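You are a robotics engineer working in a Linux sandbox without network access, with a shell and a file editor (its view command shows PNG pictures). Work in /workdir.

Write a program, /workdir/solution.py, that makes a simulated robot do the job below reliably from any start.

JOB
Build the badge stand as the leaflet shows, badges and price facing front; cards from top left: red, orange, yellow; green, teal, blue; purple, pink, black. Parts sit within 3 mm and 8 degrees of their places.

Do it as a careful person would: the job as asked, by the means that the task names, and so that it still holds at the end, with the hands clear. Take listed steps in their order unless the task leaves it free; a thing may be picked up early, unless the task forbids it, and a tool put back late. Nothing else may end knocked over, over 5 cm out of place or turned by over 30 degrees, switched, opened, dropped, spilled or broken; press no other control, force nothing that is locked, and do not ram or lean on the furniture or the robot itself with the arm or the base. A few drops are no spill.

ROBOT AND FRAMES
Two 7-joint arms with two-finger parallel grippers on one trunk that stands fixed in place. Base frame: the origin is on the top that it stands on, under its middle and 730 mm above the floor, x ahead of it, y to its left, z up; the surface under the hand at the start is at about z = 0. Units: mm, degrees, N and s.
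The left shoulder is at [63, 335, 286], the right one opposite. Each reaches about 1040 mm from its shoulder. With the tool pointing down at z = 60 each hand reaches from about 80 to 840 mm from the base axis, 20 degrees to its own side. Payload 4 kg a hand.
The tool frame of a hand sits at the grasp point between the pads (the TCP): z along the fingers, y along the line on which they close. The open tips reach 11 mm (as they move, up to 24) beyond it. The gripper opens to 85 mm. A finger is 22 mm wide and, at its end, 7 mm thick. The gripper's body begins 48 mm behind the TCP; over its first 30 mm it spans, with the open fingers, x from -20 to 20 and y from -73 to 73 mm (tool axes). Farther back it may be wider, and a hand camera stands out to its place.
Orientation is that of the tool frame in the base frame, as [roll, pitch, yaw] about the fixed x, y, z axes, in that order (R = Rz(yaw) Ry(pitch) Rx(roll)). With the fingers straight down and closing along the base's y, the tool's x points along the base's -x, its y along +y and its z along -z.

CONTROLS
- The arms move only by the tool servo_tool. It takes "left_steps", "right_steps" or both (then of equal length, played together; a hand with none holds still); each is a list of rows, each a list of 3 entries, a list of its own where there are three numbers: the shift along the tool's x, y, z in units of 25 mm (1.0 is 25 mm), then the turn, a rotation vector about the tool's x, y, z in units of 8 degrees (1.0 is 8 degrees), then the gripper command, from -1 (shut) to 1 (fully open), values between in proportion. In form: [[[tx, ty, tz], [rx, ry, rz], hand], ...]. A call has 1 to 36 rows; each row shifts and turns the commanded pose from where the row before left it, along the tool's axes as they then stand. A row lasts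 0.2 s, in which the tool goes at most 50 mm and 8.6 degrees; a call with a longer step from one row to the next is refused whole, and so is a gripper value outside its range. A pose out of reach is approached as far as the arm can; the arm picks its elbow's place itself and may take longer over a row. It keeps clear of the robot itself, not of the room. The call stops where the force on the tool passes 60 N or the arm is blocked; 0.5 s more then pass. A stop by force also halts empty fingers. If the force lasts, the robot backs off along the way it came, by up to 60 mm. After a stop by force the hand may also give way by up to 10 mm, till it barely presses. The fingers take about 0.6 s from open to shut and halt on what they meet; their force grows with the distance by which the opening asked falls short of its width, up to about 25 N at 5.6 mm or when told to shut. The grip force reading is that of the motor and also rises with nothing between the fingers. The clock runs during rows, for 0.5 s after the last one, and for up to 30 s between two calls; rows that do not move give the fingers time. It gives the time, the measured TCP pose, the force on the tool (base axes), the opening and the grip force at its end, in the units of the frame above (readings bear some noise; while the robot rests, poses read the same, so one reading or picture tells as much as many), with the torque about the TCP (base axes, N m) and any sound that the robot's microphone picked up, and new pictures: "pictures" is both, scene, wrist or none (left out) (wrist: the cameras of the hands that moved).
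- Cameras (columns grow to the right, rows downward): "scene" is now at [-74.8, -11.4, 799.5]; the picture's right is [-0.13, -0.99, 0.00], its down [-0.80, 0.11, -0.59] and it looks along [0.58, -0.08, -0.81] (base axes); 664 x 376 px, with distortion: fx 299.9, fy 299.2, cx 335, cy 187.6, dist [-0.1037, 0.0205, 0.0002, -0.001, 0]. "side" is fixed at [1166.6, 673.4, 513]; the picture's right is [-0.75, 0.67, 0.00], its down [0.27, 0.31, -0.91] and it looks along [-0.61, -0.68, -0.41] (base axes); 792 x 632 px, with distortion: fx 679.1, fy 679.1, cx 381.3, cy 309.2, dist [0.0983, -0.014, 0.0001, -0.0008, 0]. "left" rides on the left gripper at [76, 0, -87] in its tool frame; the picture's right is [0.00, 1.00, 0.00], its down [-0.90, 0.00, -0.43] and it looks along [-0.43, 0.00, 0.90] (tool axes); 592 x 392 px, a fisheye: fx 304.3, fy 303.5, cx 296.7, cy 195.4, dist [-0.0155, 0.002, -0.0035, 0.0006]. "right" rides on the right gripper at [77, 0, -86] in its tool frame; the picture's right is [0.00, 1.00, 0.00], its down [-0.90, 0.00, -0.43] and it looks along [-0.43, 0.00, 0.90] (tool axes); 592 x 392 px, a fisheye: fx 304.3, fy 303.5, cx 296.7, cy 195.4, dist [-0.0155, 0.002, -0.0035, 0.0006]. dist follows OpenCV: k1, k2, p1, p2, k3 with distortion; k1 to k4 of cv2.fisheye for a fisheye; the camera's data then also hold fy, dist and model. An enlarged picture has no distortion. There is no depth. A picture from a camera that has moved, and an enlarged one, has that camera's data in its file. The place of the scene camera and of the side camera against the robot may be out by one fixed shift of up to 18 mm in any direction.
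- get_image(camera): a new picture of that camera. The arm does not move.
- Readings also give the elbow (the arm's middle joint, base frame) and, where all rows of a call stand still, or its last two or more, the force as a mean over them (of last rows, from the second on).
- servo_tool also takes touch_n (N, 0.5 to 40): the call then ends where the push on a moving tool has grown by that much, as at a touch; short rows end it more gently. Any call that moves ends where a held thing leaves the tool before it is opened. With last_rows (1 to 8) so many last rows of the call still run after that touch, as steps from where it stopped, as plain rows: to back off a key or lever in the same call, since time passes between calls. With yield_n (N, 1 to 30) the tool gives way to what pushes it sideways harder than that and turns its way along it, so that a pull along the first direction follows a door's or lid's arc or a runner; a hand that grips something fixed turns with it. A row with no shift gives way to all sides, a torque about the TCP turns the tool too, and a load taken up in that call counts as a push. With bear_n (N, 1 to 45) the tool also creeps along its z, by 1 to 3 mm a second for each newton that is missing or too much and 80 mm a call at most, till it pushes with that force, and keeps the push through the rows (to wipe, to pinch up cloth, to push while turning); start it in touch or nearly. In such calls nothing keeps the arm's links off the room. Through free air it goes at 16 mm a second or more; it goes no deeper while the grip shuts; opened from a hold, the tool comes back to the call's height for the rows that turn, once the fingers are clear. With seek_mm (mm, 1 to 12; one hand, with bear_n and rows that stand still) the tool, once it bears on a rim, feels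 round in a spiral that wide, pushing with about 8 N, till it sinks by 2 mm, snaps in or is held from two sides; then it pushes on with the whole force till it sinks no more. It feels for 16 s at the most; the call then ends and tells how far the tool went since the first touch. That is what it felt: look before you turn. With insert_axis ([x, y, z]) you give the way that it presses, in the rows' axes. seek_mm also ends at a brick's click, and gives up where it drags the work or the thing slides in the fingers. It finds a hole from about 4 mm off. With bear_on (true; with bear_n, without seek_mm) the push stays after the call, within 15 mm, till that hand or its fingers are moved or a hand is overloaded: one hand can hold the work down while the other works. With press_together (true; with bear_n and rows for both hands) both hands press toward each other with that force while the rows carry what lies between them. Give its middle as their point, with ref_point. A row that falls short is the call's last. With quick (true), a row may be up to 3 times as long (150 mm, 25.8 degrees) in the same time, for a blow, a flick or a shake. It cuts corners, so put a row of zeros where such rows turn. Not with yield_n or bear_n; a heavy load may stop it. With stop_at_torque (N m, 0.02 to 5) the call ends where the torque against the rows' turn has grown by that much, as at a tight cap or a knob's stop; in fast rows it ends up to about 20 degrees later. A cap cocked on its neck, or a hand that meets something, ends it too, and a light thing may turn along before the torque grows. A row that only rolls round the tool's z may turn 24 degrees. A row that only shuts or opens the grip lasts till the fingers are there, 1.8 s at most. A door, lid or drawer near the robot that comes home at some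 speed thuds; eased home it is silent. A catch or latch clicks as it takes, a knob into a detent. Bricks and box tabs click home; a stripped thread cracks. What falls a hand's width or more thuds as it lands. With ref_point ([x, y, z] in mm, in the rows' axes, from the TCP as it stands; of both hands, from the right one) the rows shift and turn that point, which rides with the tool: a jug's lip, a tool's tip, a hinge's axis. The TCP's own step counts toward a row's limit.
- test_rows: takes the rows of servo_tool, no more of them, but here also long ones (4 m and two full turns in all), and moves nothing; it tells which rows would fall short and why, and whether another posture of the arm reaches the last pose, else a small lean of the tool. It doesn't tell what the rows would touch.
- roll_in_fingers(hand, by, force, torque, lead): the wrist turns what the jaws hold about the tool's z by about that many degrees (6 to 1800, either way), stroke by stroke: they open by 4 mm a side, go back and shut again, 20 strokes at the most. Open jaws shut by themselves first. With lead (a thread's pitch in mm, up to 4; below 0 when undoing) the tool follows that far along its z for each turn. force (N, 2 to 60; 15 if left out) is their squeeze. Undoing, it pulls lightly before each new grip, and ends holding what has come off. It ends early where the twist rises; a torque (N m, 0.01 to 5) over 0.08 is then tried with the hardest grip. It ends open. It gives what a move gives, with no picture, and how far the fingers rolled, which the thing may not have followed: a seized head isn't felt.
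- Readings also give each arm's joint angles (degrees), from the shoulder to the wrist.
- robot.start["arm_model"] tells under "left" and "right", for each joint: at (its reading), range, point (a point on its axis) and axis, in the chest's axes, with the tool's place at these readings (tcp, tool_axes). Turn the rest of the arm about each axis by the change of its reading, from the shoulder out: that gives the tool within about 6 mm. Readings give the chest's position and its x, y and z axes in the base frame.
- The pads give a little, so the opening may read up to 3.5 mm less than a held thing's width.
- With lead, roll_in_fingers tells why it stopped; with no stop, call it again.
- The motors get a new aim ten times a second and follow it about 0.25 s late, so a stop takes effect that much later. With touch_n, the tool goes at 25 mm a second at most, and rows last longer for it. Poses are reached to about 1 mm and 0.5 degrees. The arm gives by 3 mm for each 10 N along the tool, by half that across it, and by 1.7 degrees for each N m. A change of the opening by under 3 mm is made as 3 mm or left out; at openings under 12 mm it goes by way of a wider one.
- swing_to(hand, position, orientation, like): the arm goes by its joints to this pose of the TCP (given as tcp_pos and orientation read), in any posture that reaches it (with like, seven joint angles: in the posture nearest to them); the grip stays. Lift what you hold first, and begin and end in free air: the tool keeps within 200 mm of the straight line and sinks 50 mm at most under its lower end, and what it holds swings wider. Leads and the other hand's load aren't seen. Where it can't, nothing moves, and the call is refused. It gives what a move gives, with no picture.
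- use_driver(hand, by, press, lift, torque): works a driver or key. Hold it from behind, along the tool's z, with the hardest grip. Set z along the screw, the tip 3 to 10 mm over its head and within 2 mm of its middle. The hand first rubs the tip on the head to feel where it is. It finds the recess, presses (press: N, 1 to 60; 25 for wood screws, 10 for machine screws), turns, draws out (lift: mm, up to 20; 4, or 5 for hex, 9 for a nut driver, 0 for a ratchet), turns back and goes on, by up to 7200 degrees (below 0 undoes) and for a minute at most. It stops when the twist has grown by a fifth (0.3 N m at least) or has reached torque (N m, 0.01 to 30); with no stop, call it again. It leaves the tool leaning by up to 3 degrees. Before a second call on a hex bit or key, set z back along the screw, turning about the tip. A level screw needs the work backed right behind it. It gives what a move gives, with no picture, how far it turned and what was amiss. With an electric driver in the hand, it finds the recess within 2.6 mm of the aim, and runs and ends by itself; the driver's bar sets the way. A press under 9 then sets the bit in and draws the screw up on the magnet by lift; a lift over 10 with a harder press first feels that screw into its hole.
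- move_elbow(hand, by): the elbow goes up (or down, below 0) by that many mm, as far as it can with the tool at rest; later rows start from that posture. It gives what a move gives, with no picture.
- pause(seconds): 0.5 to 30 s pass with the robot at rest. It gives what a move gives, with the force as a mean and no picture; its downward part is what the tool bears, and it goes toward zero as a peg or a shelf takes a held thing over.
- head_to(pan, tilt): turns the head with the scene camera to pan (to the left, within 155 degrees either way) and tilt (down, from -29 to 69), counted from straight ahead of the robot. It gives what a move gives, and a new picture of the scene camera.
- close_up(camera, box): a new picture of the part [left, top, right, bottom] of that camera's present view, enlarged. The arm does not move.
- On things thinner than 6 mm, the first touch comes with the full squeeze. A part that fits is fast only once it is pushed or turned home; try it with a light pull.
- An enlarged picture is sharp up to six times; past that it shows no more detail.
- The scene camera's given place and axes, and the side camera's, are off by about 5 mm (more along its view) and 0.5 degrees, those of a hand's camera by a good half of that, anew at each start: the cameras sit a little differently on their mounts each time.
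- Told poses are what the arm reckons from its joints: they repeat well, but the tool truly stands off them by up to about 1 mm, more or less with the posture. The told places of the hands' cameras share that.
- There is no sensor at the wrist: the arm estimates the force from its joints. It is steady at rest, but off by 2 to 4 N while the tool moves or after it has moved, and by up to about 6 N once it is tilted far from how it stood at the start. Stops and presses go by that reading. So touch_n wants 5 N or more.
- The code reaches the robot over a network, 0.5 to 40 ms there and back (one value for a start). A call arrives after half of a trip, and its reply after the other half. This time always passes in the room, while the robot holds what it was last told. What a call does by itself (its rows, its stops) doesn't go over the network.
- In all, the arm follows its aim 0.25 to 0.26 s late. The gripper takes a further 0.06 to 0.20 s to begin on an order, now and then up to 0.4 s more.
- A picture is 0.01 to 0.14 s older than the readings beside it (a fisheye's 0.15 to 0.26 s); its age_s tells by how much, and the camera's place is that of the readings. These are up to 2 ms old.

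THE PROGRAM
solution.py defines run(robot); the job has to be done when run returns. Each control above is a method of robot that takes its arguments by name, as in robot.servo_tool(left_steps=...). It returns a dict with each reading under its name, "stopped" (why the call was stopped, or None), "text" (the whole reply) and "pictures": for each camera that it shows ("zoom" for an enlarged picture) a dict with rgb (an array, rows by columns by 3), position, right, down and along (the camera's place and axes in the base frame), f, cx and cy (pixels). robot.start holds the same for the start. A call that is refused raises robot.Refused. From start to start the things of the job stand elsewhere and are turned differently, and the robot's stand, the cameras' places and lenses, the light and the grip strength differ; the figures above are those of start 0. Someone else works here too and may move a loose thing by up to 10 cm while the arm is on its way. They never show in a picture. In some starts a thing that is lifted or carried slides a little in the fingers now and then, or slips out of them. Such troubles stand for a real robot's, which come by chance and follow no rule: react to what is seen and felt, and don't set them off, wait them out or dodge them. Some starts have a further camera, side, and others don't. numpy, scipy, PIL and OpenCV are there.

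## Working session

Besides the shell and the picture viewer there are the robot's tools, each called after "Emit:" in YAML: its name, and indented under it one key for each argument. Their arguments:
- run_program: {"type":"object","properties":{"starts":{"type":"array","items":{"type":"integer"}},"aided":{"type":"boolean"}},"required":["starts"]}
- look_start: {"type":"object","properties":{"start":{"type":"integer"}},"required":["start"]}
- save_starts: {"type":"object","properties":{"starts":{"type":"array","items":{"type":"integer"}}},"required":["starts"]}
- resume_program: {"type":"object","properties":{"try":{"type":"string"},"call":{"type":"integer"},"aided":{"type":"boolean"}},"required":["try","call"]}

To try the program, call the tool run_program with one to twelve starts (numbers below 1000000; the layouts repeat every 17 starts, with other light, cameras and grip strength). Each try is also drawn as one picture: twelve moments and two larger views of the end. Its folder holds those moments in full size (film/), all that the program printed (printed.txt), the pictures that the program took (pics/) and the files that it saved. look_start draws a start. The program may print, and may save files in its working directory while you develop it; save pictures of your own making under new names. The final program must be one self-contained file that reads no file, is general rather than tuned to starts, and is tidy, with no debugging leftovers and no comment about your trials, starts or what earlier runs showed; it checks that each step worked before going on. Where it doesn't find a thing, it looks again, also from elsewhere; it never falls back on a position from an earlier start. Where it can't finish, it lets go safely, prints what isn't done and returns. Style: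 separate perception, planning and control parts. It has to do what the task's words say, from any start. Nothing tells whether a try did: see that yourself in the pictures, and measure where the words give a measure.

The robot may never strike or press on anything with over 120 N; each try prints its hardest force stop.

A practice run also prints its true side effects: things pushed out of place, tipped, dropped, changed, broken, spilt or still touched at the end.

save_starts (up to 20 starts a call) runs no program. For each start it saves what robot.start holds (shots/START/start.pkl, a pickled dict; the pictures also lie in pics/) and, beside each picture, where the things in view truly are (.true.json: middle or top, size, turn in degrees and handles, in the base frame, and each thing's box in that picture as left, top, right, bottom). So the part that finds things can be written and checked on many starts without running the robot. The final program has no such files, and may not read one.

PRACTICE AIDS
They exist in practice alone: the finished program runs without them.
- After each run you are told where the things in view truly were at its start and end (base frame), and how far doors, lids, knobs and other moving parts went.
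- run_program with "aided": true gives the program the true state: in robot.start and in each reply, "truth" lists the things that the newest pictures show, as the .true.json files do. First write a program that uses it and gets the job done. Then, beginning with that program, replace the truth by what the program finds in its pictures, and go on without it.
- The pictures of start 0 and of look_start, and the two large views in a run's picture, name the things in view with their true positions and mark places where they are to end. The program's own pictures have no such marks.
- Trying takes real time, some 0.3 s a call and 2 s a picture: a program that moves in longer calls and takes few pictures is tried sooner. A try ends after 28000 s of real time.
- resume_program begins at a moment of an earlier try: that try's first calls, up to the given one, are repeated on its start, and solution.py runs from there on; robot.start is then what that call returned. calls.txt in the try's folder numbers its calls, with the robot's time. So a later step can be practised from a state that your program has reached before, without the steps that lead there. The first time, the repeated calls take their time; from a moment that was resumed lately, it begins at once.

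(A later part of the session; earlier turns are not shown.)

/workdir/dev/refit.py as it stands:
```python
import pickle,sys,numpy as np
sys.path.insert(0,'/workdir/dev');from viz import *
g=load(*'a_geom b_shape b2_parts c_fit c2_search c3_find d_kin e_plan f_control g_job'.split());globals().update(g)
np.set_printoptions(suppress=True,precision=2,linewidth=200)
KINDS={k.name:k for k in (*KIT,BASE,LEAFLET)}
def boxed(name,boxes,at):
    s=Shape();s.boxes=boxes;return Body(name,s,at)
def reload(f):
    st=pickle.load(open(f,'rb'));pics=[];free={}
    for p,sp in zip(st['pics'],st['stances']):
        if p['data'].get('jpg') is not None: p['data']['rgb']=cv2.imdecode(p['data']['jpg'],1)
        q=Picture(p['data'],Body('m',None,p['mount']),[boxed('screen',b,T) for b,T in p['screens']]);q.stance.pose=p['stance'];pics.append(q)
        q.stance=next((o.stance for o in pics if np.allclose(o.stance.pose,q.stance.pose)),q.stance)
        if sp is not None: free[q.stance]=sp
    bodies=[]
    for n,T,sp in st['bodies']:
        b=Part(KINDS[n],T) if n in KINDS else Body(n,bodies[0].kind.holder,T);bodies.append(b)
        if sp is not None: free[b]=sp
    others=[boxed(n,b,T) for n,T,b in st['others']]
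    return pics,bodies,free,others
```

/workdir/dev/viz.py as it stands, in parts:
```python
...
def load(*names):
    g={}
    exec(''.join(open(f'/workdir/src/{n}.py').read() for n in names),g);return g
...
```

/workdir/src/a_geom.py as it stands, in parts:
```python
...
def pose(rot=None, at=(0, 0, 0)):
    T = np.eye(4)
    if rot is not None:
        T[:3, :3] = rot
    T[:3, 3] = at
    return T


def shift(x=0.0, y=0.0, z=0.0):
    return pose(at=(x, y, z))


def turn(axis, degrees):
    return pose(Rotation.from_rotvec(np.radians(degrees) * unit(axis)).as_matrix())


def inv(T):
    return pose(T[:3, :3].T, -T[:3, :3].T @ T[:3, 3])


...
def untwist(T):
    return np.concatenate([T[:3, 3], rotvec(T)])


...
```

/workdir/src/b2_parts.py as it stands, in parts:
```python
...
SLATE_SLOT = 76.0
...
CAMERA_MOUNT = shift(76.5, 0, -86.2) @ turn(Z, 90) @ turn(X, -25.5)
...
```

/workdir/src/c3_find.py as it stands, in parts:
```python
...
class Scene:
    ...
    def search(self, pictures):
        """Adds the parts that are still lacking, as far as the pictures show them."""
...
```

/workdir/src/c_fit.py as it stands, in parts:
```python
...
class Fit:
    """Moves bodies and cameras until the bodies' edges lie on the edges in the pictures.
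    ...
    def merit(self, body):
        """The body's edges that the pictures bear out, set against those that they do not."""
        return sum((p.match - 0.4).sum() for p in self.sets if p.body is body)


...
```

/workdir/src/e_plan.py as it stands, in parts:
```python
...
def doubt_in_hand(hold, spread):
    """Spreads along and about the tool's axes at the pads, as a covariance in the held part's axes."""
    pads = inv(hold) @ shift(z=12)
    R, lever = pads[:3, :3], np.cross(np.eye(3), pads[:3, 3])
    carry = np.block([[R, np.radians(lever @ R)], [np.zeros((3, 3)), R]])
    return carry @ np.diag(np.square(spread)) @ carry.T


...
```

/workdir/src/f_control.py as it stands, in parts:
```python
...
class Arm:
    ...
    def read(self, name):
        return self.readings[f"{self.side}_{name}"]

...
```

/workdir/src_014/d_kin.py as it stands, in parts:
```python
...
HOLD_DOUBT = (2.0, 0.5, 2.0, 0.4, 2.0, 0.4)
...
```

View /tmp/m.png

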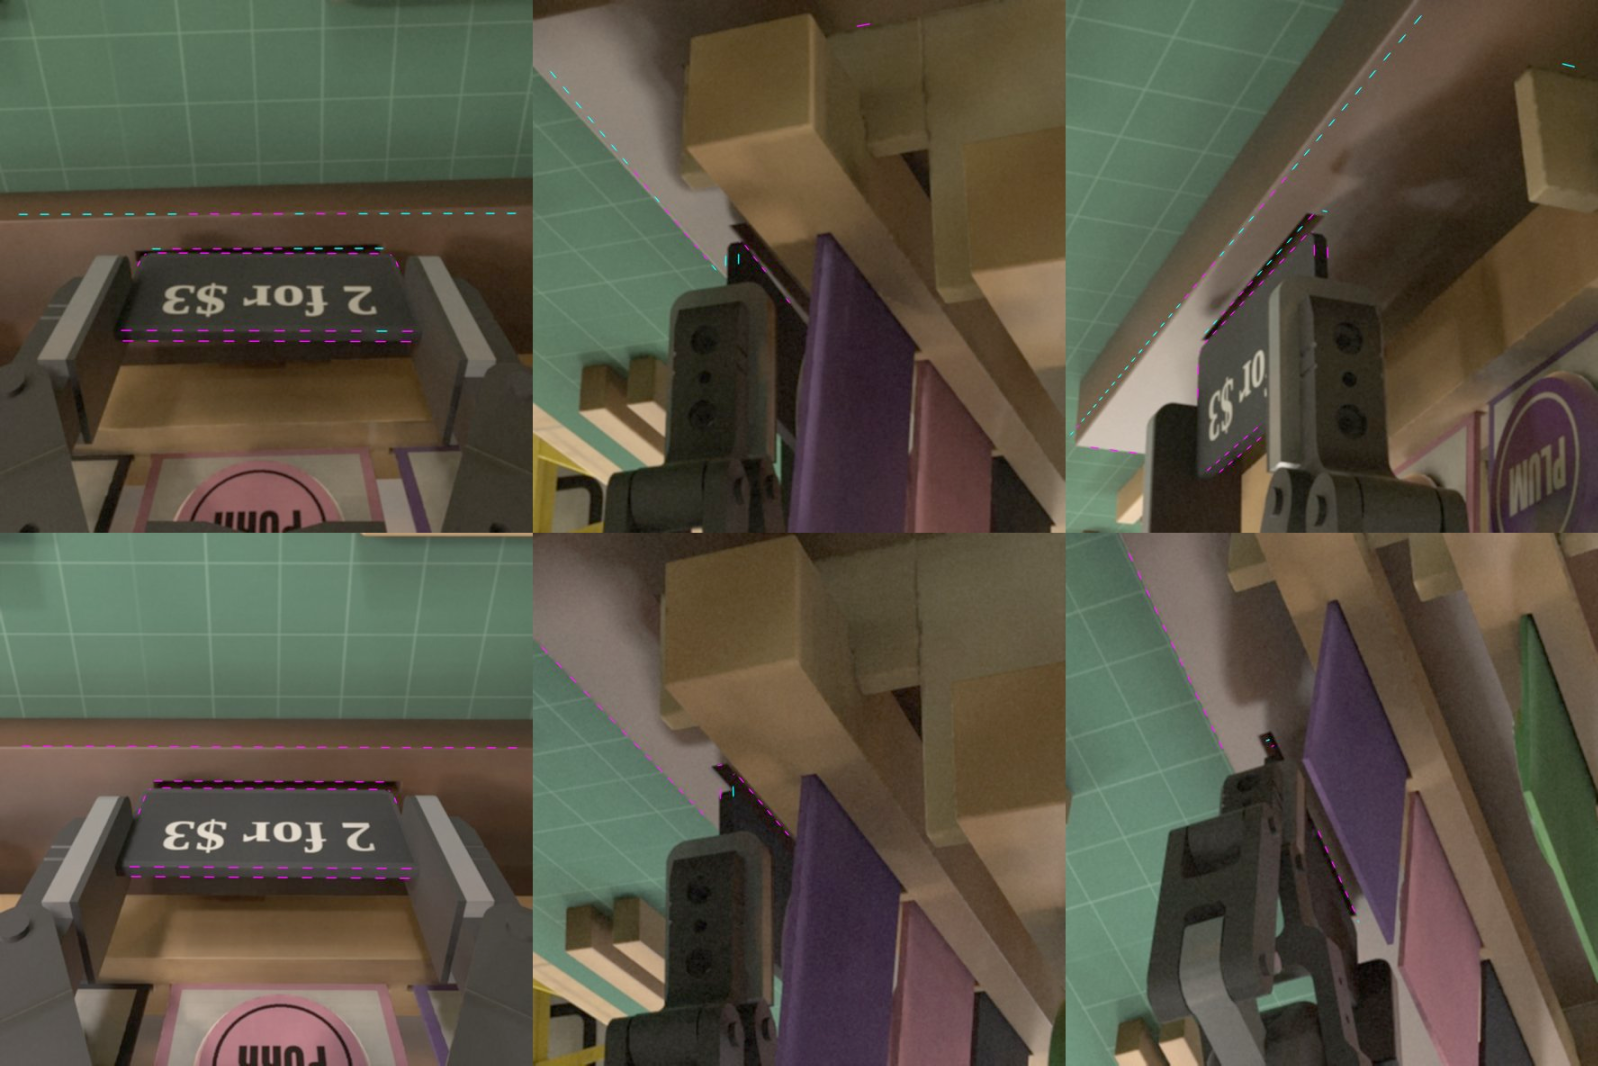

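```bash
cd /workdir && for r in 25 24; do awk '/SEAT price/{f=1} f' runs/015_start$r/trace.txt | sed 's/ st=.*//' | cut -c1-175 | grep -v "call left" | head -34; done
```

```text
[480 t=814] SEAT price slate
[480 t=814]  pick left [660.03 320.46   9.1 ] tool [ 0.   0.  30.6] lean 0 w 70 open 85.0
[482 t=819]   fit149 price  s=0.81/40 x=0.85 z=0.77 m=17 d=[-0.28 -0.13  0.22  0.3  -0.   -0.02]
[488 t=835]   held w 70.1 f 37.9 J [ 0. 53. -2. 70.  2. 58. -2.]
[491 t=839]   fit150 price  s=0.81/45 x=0.63 z=0.84 m=19 d=[ 0.08 -0.7   0.11  0.02  0.19 -0.25] | base s=0.86/82 x=0.91 z=0.86 m=39
[491 t=839]   fit151 price  s=0.80/51 x=0.53 z=0.88 m=21 d=[ 0.06  1.82 -0.22 -2.09  0.26 -0.23] | base s=0.85/76 x=0.90 z=0.85 m=35
[491 t=839]    err True 2 [-0.55 -0.49 11.66 -0.08 -0.11 -0.12]
[496 t=845]   fit152 price  s=0.81/58 x=0.57 z=0.86 m=24 d=[-0.15  0.52 -2.35 -1.25  0.19 -0.38] | base s=0.87/64 x=0.89 z=0.87 m=31
[496 t=845]   fit153 price  s=0.81/57 x=0.50 z=0.88 m=24 d=[-0.06  0.73  1.68 -1.32  0.15 -0.46] | base s=0.88/64 x=0.90 z=0.88 m=31
[496 t=845]    err True 3 [-0.37  1.23  1.6  -1.34 -0.11 -0.23]
[501 t=850]   fit154 price  s=0.79/59 x=0.52 z=0.85 m=24 d=[-0.32  0.56 -1.81 -1.06  0.11 -0.32] | base s=0.87/81 x=0.89 z=0.87 m=39
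[501 t=850]   fit155 price  s=0.79/59 x=0.52 z=0.86 m=23 d=[-0.49  0.5   1.76 -1.2   0.1  -0.35] | base s=0.88/79 x=0.89 z=0.88 m=39
[501 t=850]    err True 3 [-0.78 -0.1   4.1   0.15  0.1   0.18]
[503 t=860]   pressed 0 False [ 0.27  0.09 -1.19 -0.05  0.9  -0.31] F [-2.3 -1.4  4.1]
[507 t=864]   fit156 price  s=0.78/45 x=0.70 z=0.79 m=18 d=[ 0.11 -0.74  0.28  0.04  0.21 -0.2 ] | base s=0.80/83 x=0.89 z=0.80 m=34
[507 t=864]   fit157 price  s=0.73/48 x=0.32 z=0.85 m=16 d=[ 0.2   3.   -2.4  -2.97  0.15 -0.32] | base s=0.88/81 x=0.90 z=0.88 m=40
[507 t=864]   fit158 price  s=0.51/56 x=0.40 z=0.56 m=6 d=[-0.09  0.26 -1.08 -1.34  0.22 -0.36] | base s=0.89/57 x=0.90 z=0.89 m=29
[507 t=864]    err True 2 [ 2.17  3.26  8.36 -1.87  0.96 -0.35]
[514 t=872]   fit159 price  s=0.54/88 x=0.27 z=0.64 m=12 d=[ 0.25  0.33 -0.13 -1.05 -0.05  0.08] | base s=0.81/170 x=0.81 z=0.81 m=71
[514 t=872]   fit160 price  s=0.50/104 x=0.32 z=0.56 m=10 d=[-0.02 -0.98  0.96  6.06  0.28  0.33] | base s=0.88/134 x=0.88 z=0.89 m=65
[514 t=872]   fit161 price  s=0.40/59 x=0.35 z=0.45 m=-0 d=[ 0.1  -2.12  3.58 -0.64 -0.    0.11] | base s=0.90/135 x=0.91 z=0.92 m=69
[514 t=872]   fit162 price  s=0.55/93 x=0.25 z=0.66 m=14 d=[-0.17 -2.14 -0.81 -7.16  0.16  0.16] | base s=0.82/168 x=0.81 z=0.82 m=70
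[514 t=872]   fit163 price  s=0.49/87 x=0.24 z=0.60 m=8 d=[-0.2   0.66  1.85 -2.29 -0.02 -0.11] | base s=0.84/170 x=0.84 z=0.84 m=75
[514 t=872]    err False 4 [-0.03  0.14  4.19 -0.06 -0.43 -0.31]
[517 t=875]   fit164 price  s=0.80/43 x=0.64 z=0.83 m=18 d=[-0.01 -0.16  0.58 -0.12 -0.04 -0.09] | base s=0.91/59 x=0.91 z=0.91 m=31
[517 t=875]   fit165 price  s=0.78/43 x=0.60 z=0.84 m=17 d=[-0.03 -0.58  5.27 -0.01  0.03  0.01] | base s=0.91/60 x=0.93 z=0.91 m=32
[517 t=875]    err True 2 [-0.31 -0.05  4.72 -0.19 -0.47 -0.41]
[524 t=881]   fit166 price  s=0.75/58 x=0.63 z=0.81 m=21 d=[ 0.11 -0.29  0.82  0.17 -0.07 -0.1 ] | base s=0.91/110 x=0.92 z=0.91 m=57
[524 t=881]   fit167 price  s=0.77/55 x=0.68 z=0.81 m=21 d=[-0.02 -0.27  4.66  0.12 -0.07 -0.05] | base s=0.91/108 x=0.92 z=0.91 m=56
[524 t=881]    err True 4 [ 0.53 -0.03  4.14  0.4  -0.2  -0.01]
[526 t=892]   pressed 2 False [ 0.33 -1.98 -5.39  0.   -0.2   0.1 ] F [-0.3 -1.3  4. ]
[530 t=896]   fit168 price  s=0.63/61 x=0.49 z=0.66 m=14 d=[ 0.32 -1.03  1.79  0.67  0.05  0.08] | base s=0.89/82 x=0.91 z=0.89 m=41
[530 t=896]   fit169 price  s=0.52/64 x=0.31 z=0.61 m=7 d=[ 0.09  0.42 -4.7   2.27  0.15 -0.03] | base s=0.88/48 x=0.91 z=0.88 m=24
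[530 t=896]   fit170 price  s=0.51/63 x=0.31 z=0.60 m=7 d=[-0.14  2.63  3.07  6.89  0.23  0.  ] | base s=0.88/60 x=0.92 z=0.88 m=29
[461 t=797] SEAT price slate
[461 t=797]  pick left [660.12 318.68   8.85] tool [ 0.   0.  30.6] lean 0 w 70 open 85.0
[463 t=803]   fit149 price  s=0.75/40 x=0.85 z=0.70 m=14 d=[ 0.16 -0.35  0.05  0.3   0.   -0.05]
[469 t=818]   held w 69.9 f 20.3 J [ 3. 53.  4. 70. -4. 57.  2.]
[472 t=823]   fit150 price  s=0.75/48 x=0.42 z=0.82 m=17 d=[-0.03 -0.01  0.59 -0.3  -0.03  0.01] | base s=0.87/73 x=0.89 z=0.87 m=35
[472 t=823]   fit151 price  s=0.78/51 x=0.40 z=0.87 m=20 d=[-0.01  2.7  -0.32 -2.34  0.    0.05] | base s=0.89/69 x=0.91 z=0.89 m=34
[472 t=823]   fit152 price  s=0.35/34 x=0.29 z=0.37 m=-2 d=[-0.44  0.93 -0.61  6.16  0.4  -0.43] | base s=0.91/49 x=0.93 z=0.91 m=26
[472 t=823]   fit153 price  s=0.78/51 x=0.41 z=0.87 m=20 d=[-0.03  0.26 -4.31 -8.29 -0.02  0.04] | base s=0.89/69 x=0.91 z=0.89 m=35
[472 t=823]   fit154 price  s=0.77/51 x=0.40 z=0.87 m=19 d=[-0.02  5.09 -3.82  3.62 -0.02  0.04] | base s=0.89/69 x=0.91 z=0.89 m=35
[472 t=823]    err True 2 [-2.19 -0.19 12.63 -0.2  -0.03  0.08]
[477 t=830]   fit155 price  s=0.76/48 x=0.55 z=0.82 m=18 d=[-0.06  0.66 -0.29 -0.96  0.   -0.03] | base s=0.89/66 x=0.93 z=0.89 m=33
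[477 t=830]   fit156 price  s=0.75/32 x=0.48 z=0.83 m=12 d=[-0.08  1.1   0.79 -4.25  0.05 -0.01] | base s=0.92/63 x=0.93 z=0.92 m=33
[477 t=830]    err True 3 [-0.57  0.89  2.46 -0.85  0.    0.04]
[479 t=840]   pressed 0 False [ 0.44  0.02 -0.43 -0.25  0.9   0.05] F [-2.2 -0.3  1.6]
[481 t=843]   ELBOW right [  27.   29.   28.   78.  -36.   70. -102.] [  11.   28.    0.   78.  -21.   64. -113.]
[481 t=843]   call right stop: out of reach pos [ 592.4 -127.6  288.8] F [-0.4  0.   3.1] w 85.3
[484 t=845]   fit157 price  s=0.77/46 x=0.42 z=0.84 m=18 d=[-0.04  0.2   0.6  -0.2   0.03  0.07] | base s=0.88/79 x=0.92 z=0.88 m=39
[484 t=845]   fit158 price  s=0.76/50 x=0.38 z=0.88 m=19 d=[ 0.04  3.63 -1.23 -2.77 -0.14 -0.08] | base s=0.89/76 x=0.93 z=0.89 m=38
[484 t=845]   fit159 price  s=0.49/56 x=0.19 z=0.61 m=5 d=[ 0.16 -0.56 -1.47  0.71 -0.25  0.19] | base s=0.90/46 x=0.93 z=0.90 m=24
[484 t=845]   fit160 price  s=0.77/46 x=0.42 z=0.84 m=18 d=[-0.04 -1.7   0.74 -6.15  0.04  0.08] | base s=0.88/80 x=0.92 z=0.88 m=39
[484 t=845]   fit161 price  s=0.77/46 x=0.42 z=0.84 m=18 d=[-0.05  2.15  0.7   5.75  0.04  0.09] | base s=0.88/79 x=0.91 z=0.88 m=38
[484 t=845]    err True 2 [ 0.96 -0.43 14.01  0.61  0.62  0.12]
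[490 t=852]   ELBOW right [  27.   29.   28.   66.  -15.   87. -112.] [  13.   28.    0.   65.   -2.   86. -123.]
[490 t=852]   call right stop: out of reach pos [ 562.5 -211.4  333.4] F [-1.3 -1.7  3.1] w 85.3
[492 t=854]   fit162 price  s=0.76/76 x=0.32 z=0.85 m=28 d=[-0.2   0.82 -0.98 -1.55  0.02  0.08] | base s=0.85/129 x=0.86 z=0.85 m=58
[492 t=854]   fit163 price  s=0.71/69 x=0.50 z=0.75 m=22 d=[ 0.26 -0.35  4.64 -0.65 -0.01  0.15] | base s=0.84/137 x=0.86 z=0.84 m=61
[492 t=854]   fit164 price  s=0.44/48 x=0.51 z=0.41 m=2 d=[ 0.05 -1.59  1.39 -3.55  0.08  0.19] | base s=0.85/110 x=0.87 z=0.86 m=51
[492 t=854]   fit165 price  s=0.75/76 x=0.34 z=0.84 m=27 d=[-0.12 -1.13 -0.68 -7.41 -0.06  0.05] | base s=0.81/131 x=0.86 z=0.81 m=54
[492 t=854]   fit166 price  s=0.75/76 x=0.31 z=0.84 m=27 d=[ 0.04  2.73 -0.54  4.65  0.08  0.2 ] | base s=0.84/128 x=0.86 z=0.84 m=57
[492 t=854]    err True 4 [-0.2   1.15  2.93 -1.44 -0.25 -0.29]
[494 t=865]   pressed 1 False [ 0.91 -0.13 -0.54 -0.14  0.94  0.34] F [-1.2  0.4  3.6]
[498 t=870]   fit167 price  s=0.76/44 x=0.71 z=0.78 m=16 d=[-0.05  0.38  0.07 -0.49 -0.01  0.09] | base s=0.83/87 x=0.86 z=0.83 m=38
[498 t=870]   fit168 price  s=0.79/43 x=0.56 z=0.81 m=17 d=[-0.18  1.59  1.82 -1.46  0.01  0.1 ] | base s=0.84/80 x=0.86 z=0.84 m=36
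[498 t=870]    err True 2 [ 0.8  -0.73 13.64  1.01  0.49  0.35]
```

```bash
cd /workdir && python3 - <<'E'
import glob,re
for f in sorted(glob.glob('runs/015_*/trace.txt')):
    seat=None;stops=[];last=0
    for l in open(f):
        c=int(l[1:].split()[0]) if l.startswith('[') else 0
        if ' SEAT ' in l: seat=l.split('SEAT ')[1].strip()
        if ' err ' in l: stops=[];last=c;err=l.split('err')[1].strip()
        if 'stop: stopped' in l: stops.append(re.sub(r'\s+',' ',re.sub(r'\(.*pos','',l.split('stopped in')[1]).strip()))
        if 'pressed' in l and (c-last>1) and not (f.endswith('29/trace.txt')): print(f[10:17],seat,c-last,re.sub(r'\s+',' ',l.split('pressed')[1].strip()),'|',stops)
E
```

```text
tart22/ left cheek 2 0 False [-1.07 0.13 1.26 0.21 -1.07 -0.12] F [1. 1.2 3.7] | ['row 8 [517.4 -83.2 115.5] F [1.7 0.6 0.8] w 5.9']
tart22/ price slate 2 0 False [ 0.33 -0.69 1.16 0.03 1.09 0.16] F [-2.4 1.2 5.3] | ['row 8 [648.8 19.6 60.3] F [ 0.8 -0.2 1.5] w 70.0']
tart24/ right cheek 3 0 True [ -1.99 0.43 -10.44 0.29 0.08 0.14] F [-2.1 1.2 3.8] | ['row 8 [519.3 111.9 115.9] F [-0.3 0.2 2.5] w 6.1']
tart24/ price slate 2 0 False [ 0.44 0.02 -0.43 -0.25 0.9 0.05] F [-2.2 -0.3 1.6] | ['row 7 [646.3 19.4 60.4] F [-1.4 -0.4 0.2] w 69.9']
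tart24/ price slate 2 1 False [ 0.91 -0.13 -0.54 -0.14 0.94 0.34] F [-1.2 0.4 3.6] | ['row 8 [646.3 18.2 59.7] F [-1.3 0.7 1. ] w 69.9']
tart24/ price slate 2 2 False [-2.19 -0.23 -0.51 0.14 -1.25 -0.08] F [-0.5 -1.6 2.8] | ['row 8 [644.6 17.7 58.9] F [-2.7 -0.1 0.6] w 69.9']
tart24/ price slate 2 3 False [ 0.23 -0.6 1.15 0.13 1.48 -0.17] F [-0.8 1.1 3.5] | ['row 7 [645.2 18.9 60.5] F [-2. 0.5 1.3] w 69.9']
tart24/ price slate 4 4 False [ 1.13 -0.07 -0.74 0.2 -1.39 -0.15] F [-1. 0.2 2.3] | ['row 8 [645.2 17.5 59.1] F [-0.8 0.1 -0.1] w 69.9', 'row 5 [645. 15.8 58.3] F [-1.1 -1.4 0.9] w 69.9']
tart24/ price slate 2 5 False [ 0.19 -1.11 -1.98 -0.17 0.45 -0.05] F [-0.9 -0.3 3.1] | ['row 9 [647.8 18.6 59.7] F [-1.5 0.7 0.5] w 69.9']
tart24/ price slate 3 0 False [ 0.68 1.34 -0.07 -0. 1.32 -0.05] F [-1.4 -0.9 4.9] | ['row 8 [647.5 18.9 60.8] F [-1.3 -2.7 2.3] w 69.9']
tart24/ price slate 2 1 False [-1.03 0.73 -1.28 0.51 1.4 -0. ] F [-2.3 -2.6 4.1] | ['row 9 [647.4 18.4 60.1] F [-2.5 -1. 1.6] w 69.9']
tart24/ price slate 2 2 False [ 1.28 -1.01 0.67 -0.07 1.24 -0.1 ] F [ 1.1 -2.3 5.4] | ['row 8 [645.7 17.6 59.6] F [ 0.5 -3. 3.2] w 69.9']
tart24/ price slate 2 3 False [-1.53 0.17 0.12 0.1 1.49 0.02] F [-0.4 -5. 4.1] | ['row 8 [646.2 19.9 60.5] F [-0.2 -1.6 2.1] w 69.9']
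tart24/ price slate 4 4 True [-0.87 0.32 -7.98 -0.08 -0.03 -0.09] F [-2.1 -3.8 0.6] | ['row 9 [646.6 16.9 59. ] F [-1.9 -0.9 1.7] w 69.9']
tart25/ left cheek 2 0 False [-0.06 0.25 1.32 -0.02 -1.29 -0.03] F [-0.8 1. 6.1] | ['row 7 [521.2 -82.6 117.8] F [1.6 0.3 0.9] w 6.1']
tart25/ left cheek 3 1 True [ -0.05 -0.33 -10.3 -0.32 -0.61 0.18] F [0.6 0.9 2.6] | ['row 7 [520.4 -82.8 117.8] F [0. 1. 1.1] w 6.1']
tart25/ right cheek 3 0 True [ -0.89 0.33 -10.72 0.02 -0.02 -0.32] F [1.9 0.6 2.7] | ['row 9 [518.8 112.1 116.2] F [ 0.4 -0.6 1.6] w 6.1']
tart25/ price slate 2 0 False [ 0.27 0.09 -1.19 -0.05 0.9 -0.31] F [-2.3 -1.4 4.1] | ['row 8 [647.1 19.8 61.2] F [-0.9 -1.4 1.3] w 70.1']
tart25/ price slate 2 2 False [ 0.33 -1.98 -5.39 0. -0.2 0.1 ] F [-0.3 -1.3 4. ] | []
tart25/ price slate 2 4 False [ 1.34 -1.29 -4.69 -0.06 -0.13 0.19] F [-0.6 -1.1 3.6] | ['row 11 [650.5 16.1 60.6] F [-0.1 -1.6 1.8] w 70.1']
tart25/ price slate 2 0 False [ 0.46 -0.59 -4.57 -0.11 0.06 -0.05] F [1.1 1.3 2.9] | ['row 9 [649.8 16.8 60.1] F [-0.2 1.7 -0.2] w 70.1']
tart25/ price slate 4 1 False [ 0.01 -0.32 -0.95 -0.1 -1.23 -0.1 ] F [ 0.6 -2. 3.2] | ['row 8 [644.6 15.6 57.9] F [0. 1.9 1.2] w 70.1', 'row 5 [643.9 15.8 57.5] F [0.5 0.6 1.3] w 70.1']
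tart25/ price slate 3 2 True [-1.21 0.1 -8.1 0.16 0.33 -0.04] F [-0.3 -2.8 2.4] | ['row 8 [644.7 15.9 57.7] F [-0.2 0.7 -0.3] w 70.1']
tart26/ left cheek 3 0 True [ -0.98 -0.27 -11.03 0.2 -0.02 -0.04] F [ 1.4 -1.9 -0.3] | ['row 7 [522.3 -82.4 116.5] F [ 1.6 -2.2 0.8] w 5.9']
tart28/ left cheek 3 0 True [ -0.42 -0.46 -10.61 0.05 0.1 -0.03] F [-0.2 0.4 5.4] | ['row 7 [521. -82.7 117.6] F [1.6 0.9 0.9] w 5.9']
tart28/ right cheek 3 0 True [ -1.59 0.43 -11.54 0.21 0.48 -0.11] F [-0.2 0. -1. ] | ['row 9 [518.6 112.9 116.4] F [-2.2 -0.2 0.6] w 5.9']
tart30/ right cheek 6 0 True [ -1.31 -0.23 -10.86 0.02 0.45 -0.09] F [-0.2 0.1 -1.2] | ['row 7 [519.2 114. 117. ] F [-0.4 0.1 -1. ] w 6.0', 'row 4 [521. 113.5 113.7] F [-1.3 0.4 -0.8] w 6.0']
tart32/ right cheek 3 0 True [ -0.44 0.25 -10.66 -0.09 -0.04 -0. ] F [-1.1 0.1 3.5] | ['row 6 [563.7 112.3 117.7] F [-1.6 0.3 -0.1] w 6.1']
tart33/ left cheek 3 0 True [ 0.26 -0.32 -10.55 -0. -0.23 -0.02] F [-0.2 0.7 3. ] | ['row 7 [520.1 -82.8 118.1] F [ 1. -0.5 -0.9] w 6.1']
tart33/ right cheek 3 0 True [ -0.68 0.13 -10.31 -0.13 0.07 -0.02] F [-1.7 0.5 4. ] | ['row 7 [517.8 112.4 116.2] F [1.1 0.1 1.9] w 6.1']
tart34/ left cheek 3 0 True [ -0.72 0.02 -10.32 0.24 -0.06 -0.01] F [2. 0.2 1.4] | ['row 7 [519. -83.6 115.9] F [ 0.2 0.7 -0.9] w 6.0']
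tart34/ right cheek 3 0 True [ 0.1 0.4 -10.5 0.04 -0.19 0.1 ] F [-1. -0.1 1.8] | ['row 7 [522.4 113. 116.8] F [-0.2 -0.9 1.8] w 6.0']
tart34/ price slate 2 0 False [ 0.46 -1.05 -0.57 -0.15 1.26 0. ] F [-0.5 1.5 1.8] | ['row 7 [646.9 14.1 60.1] F [-2.1 1.3 0.5] w 70.0']
tart35/ left cheek 3 0 True [ -2.39 0.15 -10.71 -0.01 0.28 -0.09] F [-1.3 -0.3 1.1] | ['row 8 [518.4 -83.4 115.8] F [-0.2 -1.1 0.7] w 6.1']
```

```bash
cd /workdir && cat > /tmp/t.py <<'E'
import sys,glob,re;sys.path.insert(0,'dev')
from refit import *
for run in sorted(glob.glob('runs/015_*')):
    L=open(f'{run}/trace.txt').read().split('SEAT price')
    if len(L)<2: continue
    base=pickle.load(open(f'{run}/seat00.pkl','rb'))['scene']['base']
    lines=L[1].split('pressed')[0].splitlines()
    firsts=[int(re.search(r'fit(\d+)',l)[1]) for p,l in zip(lines,lines[1:]) if 'fit' in l and 'base' in l and not('fit' in p and 'base' in p)]
    print(run[-2:],end=' ')
    for f in firsts[:2]:
      for name,hd in (('loose',HOLD_DOUBT),('tight',(.7,.4,.7,.3,.5,.3))):
        pics,bodies,free,others=reload(f'{run}/f{f:03d}.pkl')
        if name=='loose' and f==firsts[0]: print('anchor err',untwist(inv(base)@bodies[1].pose)[[0,1,2,5]])
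        bodies[1].pose=base;s=bodies[0];p0=s.pose
        hold=inv(pics[0].stance.pose@inv(CAMERA_MOUNT))@s.pose
        free[s]=doubt_in_hand(hold,hd)
        fit=Fit(pics,bodies,free,others,starts=32)
        print('    ',f,name,f'm={fit.merit(s):.0f}+{fit.merit(bodies[1]):.0f}','d',untwist(inv(p0)@s.pose),'rel',untwist(inv(bodies[1].pose@shift(SLATE_SLOT)@turn(Z,90))@s.pose))
E
python3 /tmp/t.py
```

```text
22 anchor err [3.6  3.25 0.03 0.01]
     147 loose m=17+34 d [-0.22 -0.26  0.67 -0.44 -0.05  0.12] rel [ 0.51 -1.66 12.79 -0.33 -0.   -0.06]
     147 tight m=17+34 d [-0.16 -0.2   0.47 -0.3  -0.04  0.11] rel [ 0.51 -1.64 12.79 -0.2   0.   -0.07]
     149 loose m=21+35 d [-0.3   0.22 -0.63 -0.78  0.06  0.14] rel [ 2.56  0.98  3.14 -0.77  0.11 -0.05]
     149 tight m=17+35 d [-0.17 -0.09  0.09 -0.36  0.    0.07] rel [ 2.64  0.56  3.95 -0.36  0.05 -0.12]
24 anchor err [-1.72  3.52  0.01 -0.07]
     150 loose m=17+38 d [-0.02 -0.52  0.68 -0.48 -0.   -0.05] rel [ 0.57 -0.19 12.62 -0.38 -0.01 -0.02]
     150 tight m=17+39 d [-0.01 -0.32  0.51 -0.31  0.01 -0.02] rel [ 0.66 -0.16 12.64 -0.2   0.01  0.02]
     155 loose m=18+34 d [-0.1   0.08 -0.4  -1.   -0.04 -0.08] rel [ 2.54  0.92  2.42 -0.88 -0.04 -0.05]
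     155 tight m=14+33 d [-0.06 -0.05  0.04 -0.49  0.04  0.03] rel [ 2.57  0.8   2.74 -0.37  0.04  0.05]
25 anchor err [ 0.12  2.12  0.01 -0.12]
     150 loose m=17+40 d [ 0.24 -0.71  0.09 -0.04  0.11 -0.27] rel [ 1.88 -0.54 11.67 -0.12 -0.18 -0.2 ]
     150 tight m=18+36 d [ 0.16 -0.44  0.06 -0.05  0.11 -0.21] rel [ 1.85 -0.53 11.66 -0.13 -0.17 -0.15]
     152 loose m=24+32 d [-0.07  0.72 -2.2  -1.26  0.14 -0.4 ] rel [ 1.82  1.2   1.72 -1.33 -0.14 -0.34]
     152 tight m=15+40 d [ 0.07 -0.17 -0.36 -0.21  0.17 -0.29] rel [ 2.25  0.17  3.39 -0.29 -0.11 -0.25]
26 anchor err [-2.93  1.82  0.06 -0.01]
     150 loose m=15+39 d [ 0.17 -0.77  1.22  0.13  0.02 -0.02] rel [ 0.57  0.6  12.75  0.01  0.02 -0.05]
     150 tight m=15+39 d [ 0.11 -0.46  0.75 -0.01  0.06  0.01] rel [ 0.51  0.65 12.67 -0.13  0.06 -0.02]
     155 loose m=28+53 d [-0.34 -0.37  0.36 -0.46  0.39 -0.05] rel [ 0.29  0.39  3.41 -0.57  0.43 -0.11]
     155 tight m=28+53 d [-0.25 -0.28  0.29 -0.35  0.3  -0.07] rel [ 0.35  0.4   3.44 -0.46  0.34 -0.13]
28 anchor err [-1.18 -1.33  0.06 -0.14]
     140 loose m=19+45 d [-0.28 -0.69  0.55  0.18  0.24 -0.13] rel [-1.76 -0.65 12.89  0.02  0.33 -0.48]
     140 tight m=21+45 d [-0.25 -0.41  0.31 -0.02  0.17 -0.12] rel [-2.03 -0.64 12.91 -0.18  0.27 -0.48]
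     142 loose m=33+51 d [-0.27 -0.67  0.11 -0.36  0.31 -0.12] rel [-0.57 -0.37  3.77 -0.52 -0.06 -0.01]
     142 tight m=33+51 d [-0.21 -0.48  0.1  -0.28  0.25 -0.13] rel [-0.54 -0.36  3.79 -0.43 -0.12 -0.02]
29 anchor err [ 0.8  -1.02 -0.   -1.99]
     273 loose m=16+38 d [ 0.08 -0.42  0.61  0.   -0.12  0.09] rel [-1.93 -1.04 14.16 -0.44 -0.18 -1.08]
     273 tight m=16+38 d [ 0.06 -0.26  0.39 -0.05 -0.08  0.09] rel [-1.93 -1.02 14.13 -0.49 -0.14 -1.07]
     278 loose m=26+50 d [ 0.26 -0.51  0.74 -0.26  0.16  0.08] rel [-3.54 -1.4   4.7  -0.29  0.02 -2.01]
     278 tight m=27+50 d [ 0.2  -0.36  0.54 -0.22  0.11  0.06] rel [-3.54 -1.39  4.71 -0.26 -0.03 -2.03]
30 anchor err [-1.34  0.35 -0.03  0.01]
     162 loose m=21+36 d [ 0.08  1.64 -2.1  -1.11  0.03 -0.  ] rel [-0.55  3.54  9.06 -1.04 -0.19 -0.28]
     162 tight m=19+33 d [ 0.16  0.12  0.38 -0.13  0.01  0.01] rel [-0.38  1.75 12.13 -0.06 -0.21 -0.28]
     167 loose m=25+40 d [ 0.23  0.67 -0.29 -0.54 -0.1  -0.  ] rel [-0.57 -0.56  4.97  0.33 -0.13 -0.  ]
     167 tight m=24+44 d [ 0.17  0.41 -0.12 -0.28 -0.1  -0.01] rel [-0.57 -0.56  5.01  0.6  -0.12 -0.01]
32 anchor err [ 0.52  2.62  0.05 -0.02]
     156 loose m=16+37 d [-0.17  2.08 -3.66 -1.76  0.03 -0.11] rel [ 1.38  2.69  8.04 -1.77  0.19 -0.24]
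     156 tight m=12+40 d [-0.02 -0.34  0.52  0.03  0.1  -0.  ] rel [ 1.8  -0.3  12.88  0.01  0.26 -0.13]
     158 loose m=17+33 d [-0.11  0.96 -1.98 -1.69  0.07 -0.08] rel [ 1.93  1.76  0.99 -1.6  -0.06 -0.21]
     158 tight m=15+38 d [-0.27 -0.52  0.33 -0.41  0.14  0.  ] rel [ 1.34  0.1   3.81 -0.33 -0.   -0.13]
33 anchor err [-0.05 -1.94  0.07 -0.09]
     152 loose m=17+31 d [-0.19 -1.58 -3.81 -2.16 -0.02  0.03] rel [-1.23 -1.39  8.06 -2.15 -0.12  0.03]
     152 tight m=5+35 d [-0.05 -1.17 -0.18 -0.85 -0.03  0.08] rel [-0.88 -1.42 11.44 -0.84 -0.12  0.08]
     154 loose m=23+46 d [-0.15  0.22 -0.28  0.97  0.05  0.03] rel [-0.98  0.33  4.37  1.05 -0.13  0.07]
     154 tight m=23+46 d [-0.11  0.22 -0.26  0.75  0.03  0.01] rel [-1.02  0.31  4.32  0.83 -0.14  0.05]
34 anchor err [-1.36 -0.16  0.04  0.01]
     147 loose m=17+40 d [-0.38 -0.61  0.18 -0.2  -0.    0.1 ] rel [-1.37  0.13 12.36 -0.22 -0.04 -0.  ]
     147 tight m=17+40 d [-0.28 -0.4   0.13 -0.16 -0.    0.09] rel [-1.36  0.14 12.36 -0.18 -0.04 -0.01]
     149 loose m=18+35 d [-0.02  0.53 -1.27 -1.29  0.04  0.13] rel [ 1.17  0.89  3.04 -1.3  -0.    0.04]
     149 tight m=16+38 d [-0.16 -0.35  0.03 -0.4  -0.01  0.05] rel [ 0.79 -0.01  4.55 -0.42 -0.05 -0.02]
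35 anchor err [-3.39  0.3   0.    0.02]
     140 loose m=19+34 d [ 0.1   1.28 -2.02 -1.29  0.01  0.04] rel [ 0.7   2.86  9.53 -1.41 -0.16 -0.25]
     140 tight m=17+38 d [-0.04 -0.05  0.06 -0.12 -0.   -0.03] rel [ 0.29  1.37 11.83 -0.24 -0.18 -0.31]
     145 loose m=23+33 d [-0.24 -0.38 -2.63 -1.29 -0.08 -0.13] rel [ 0.59  1.57  0.87 -1.27 -0.    0.09]
     145 tight m=18+34 d [-0.1  -0.67 -0.97 -0.36 -0.1  -0.12] rel [ 0.81  0.77  2.05 -0.33 -0.01  0.1 ]
```

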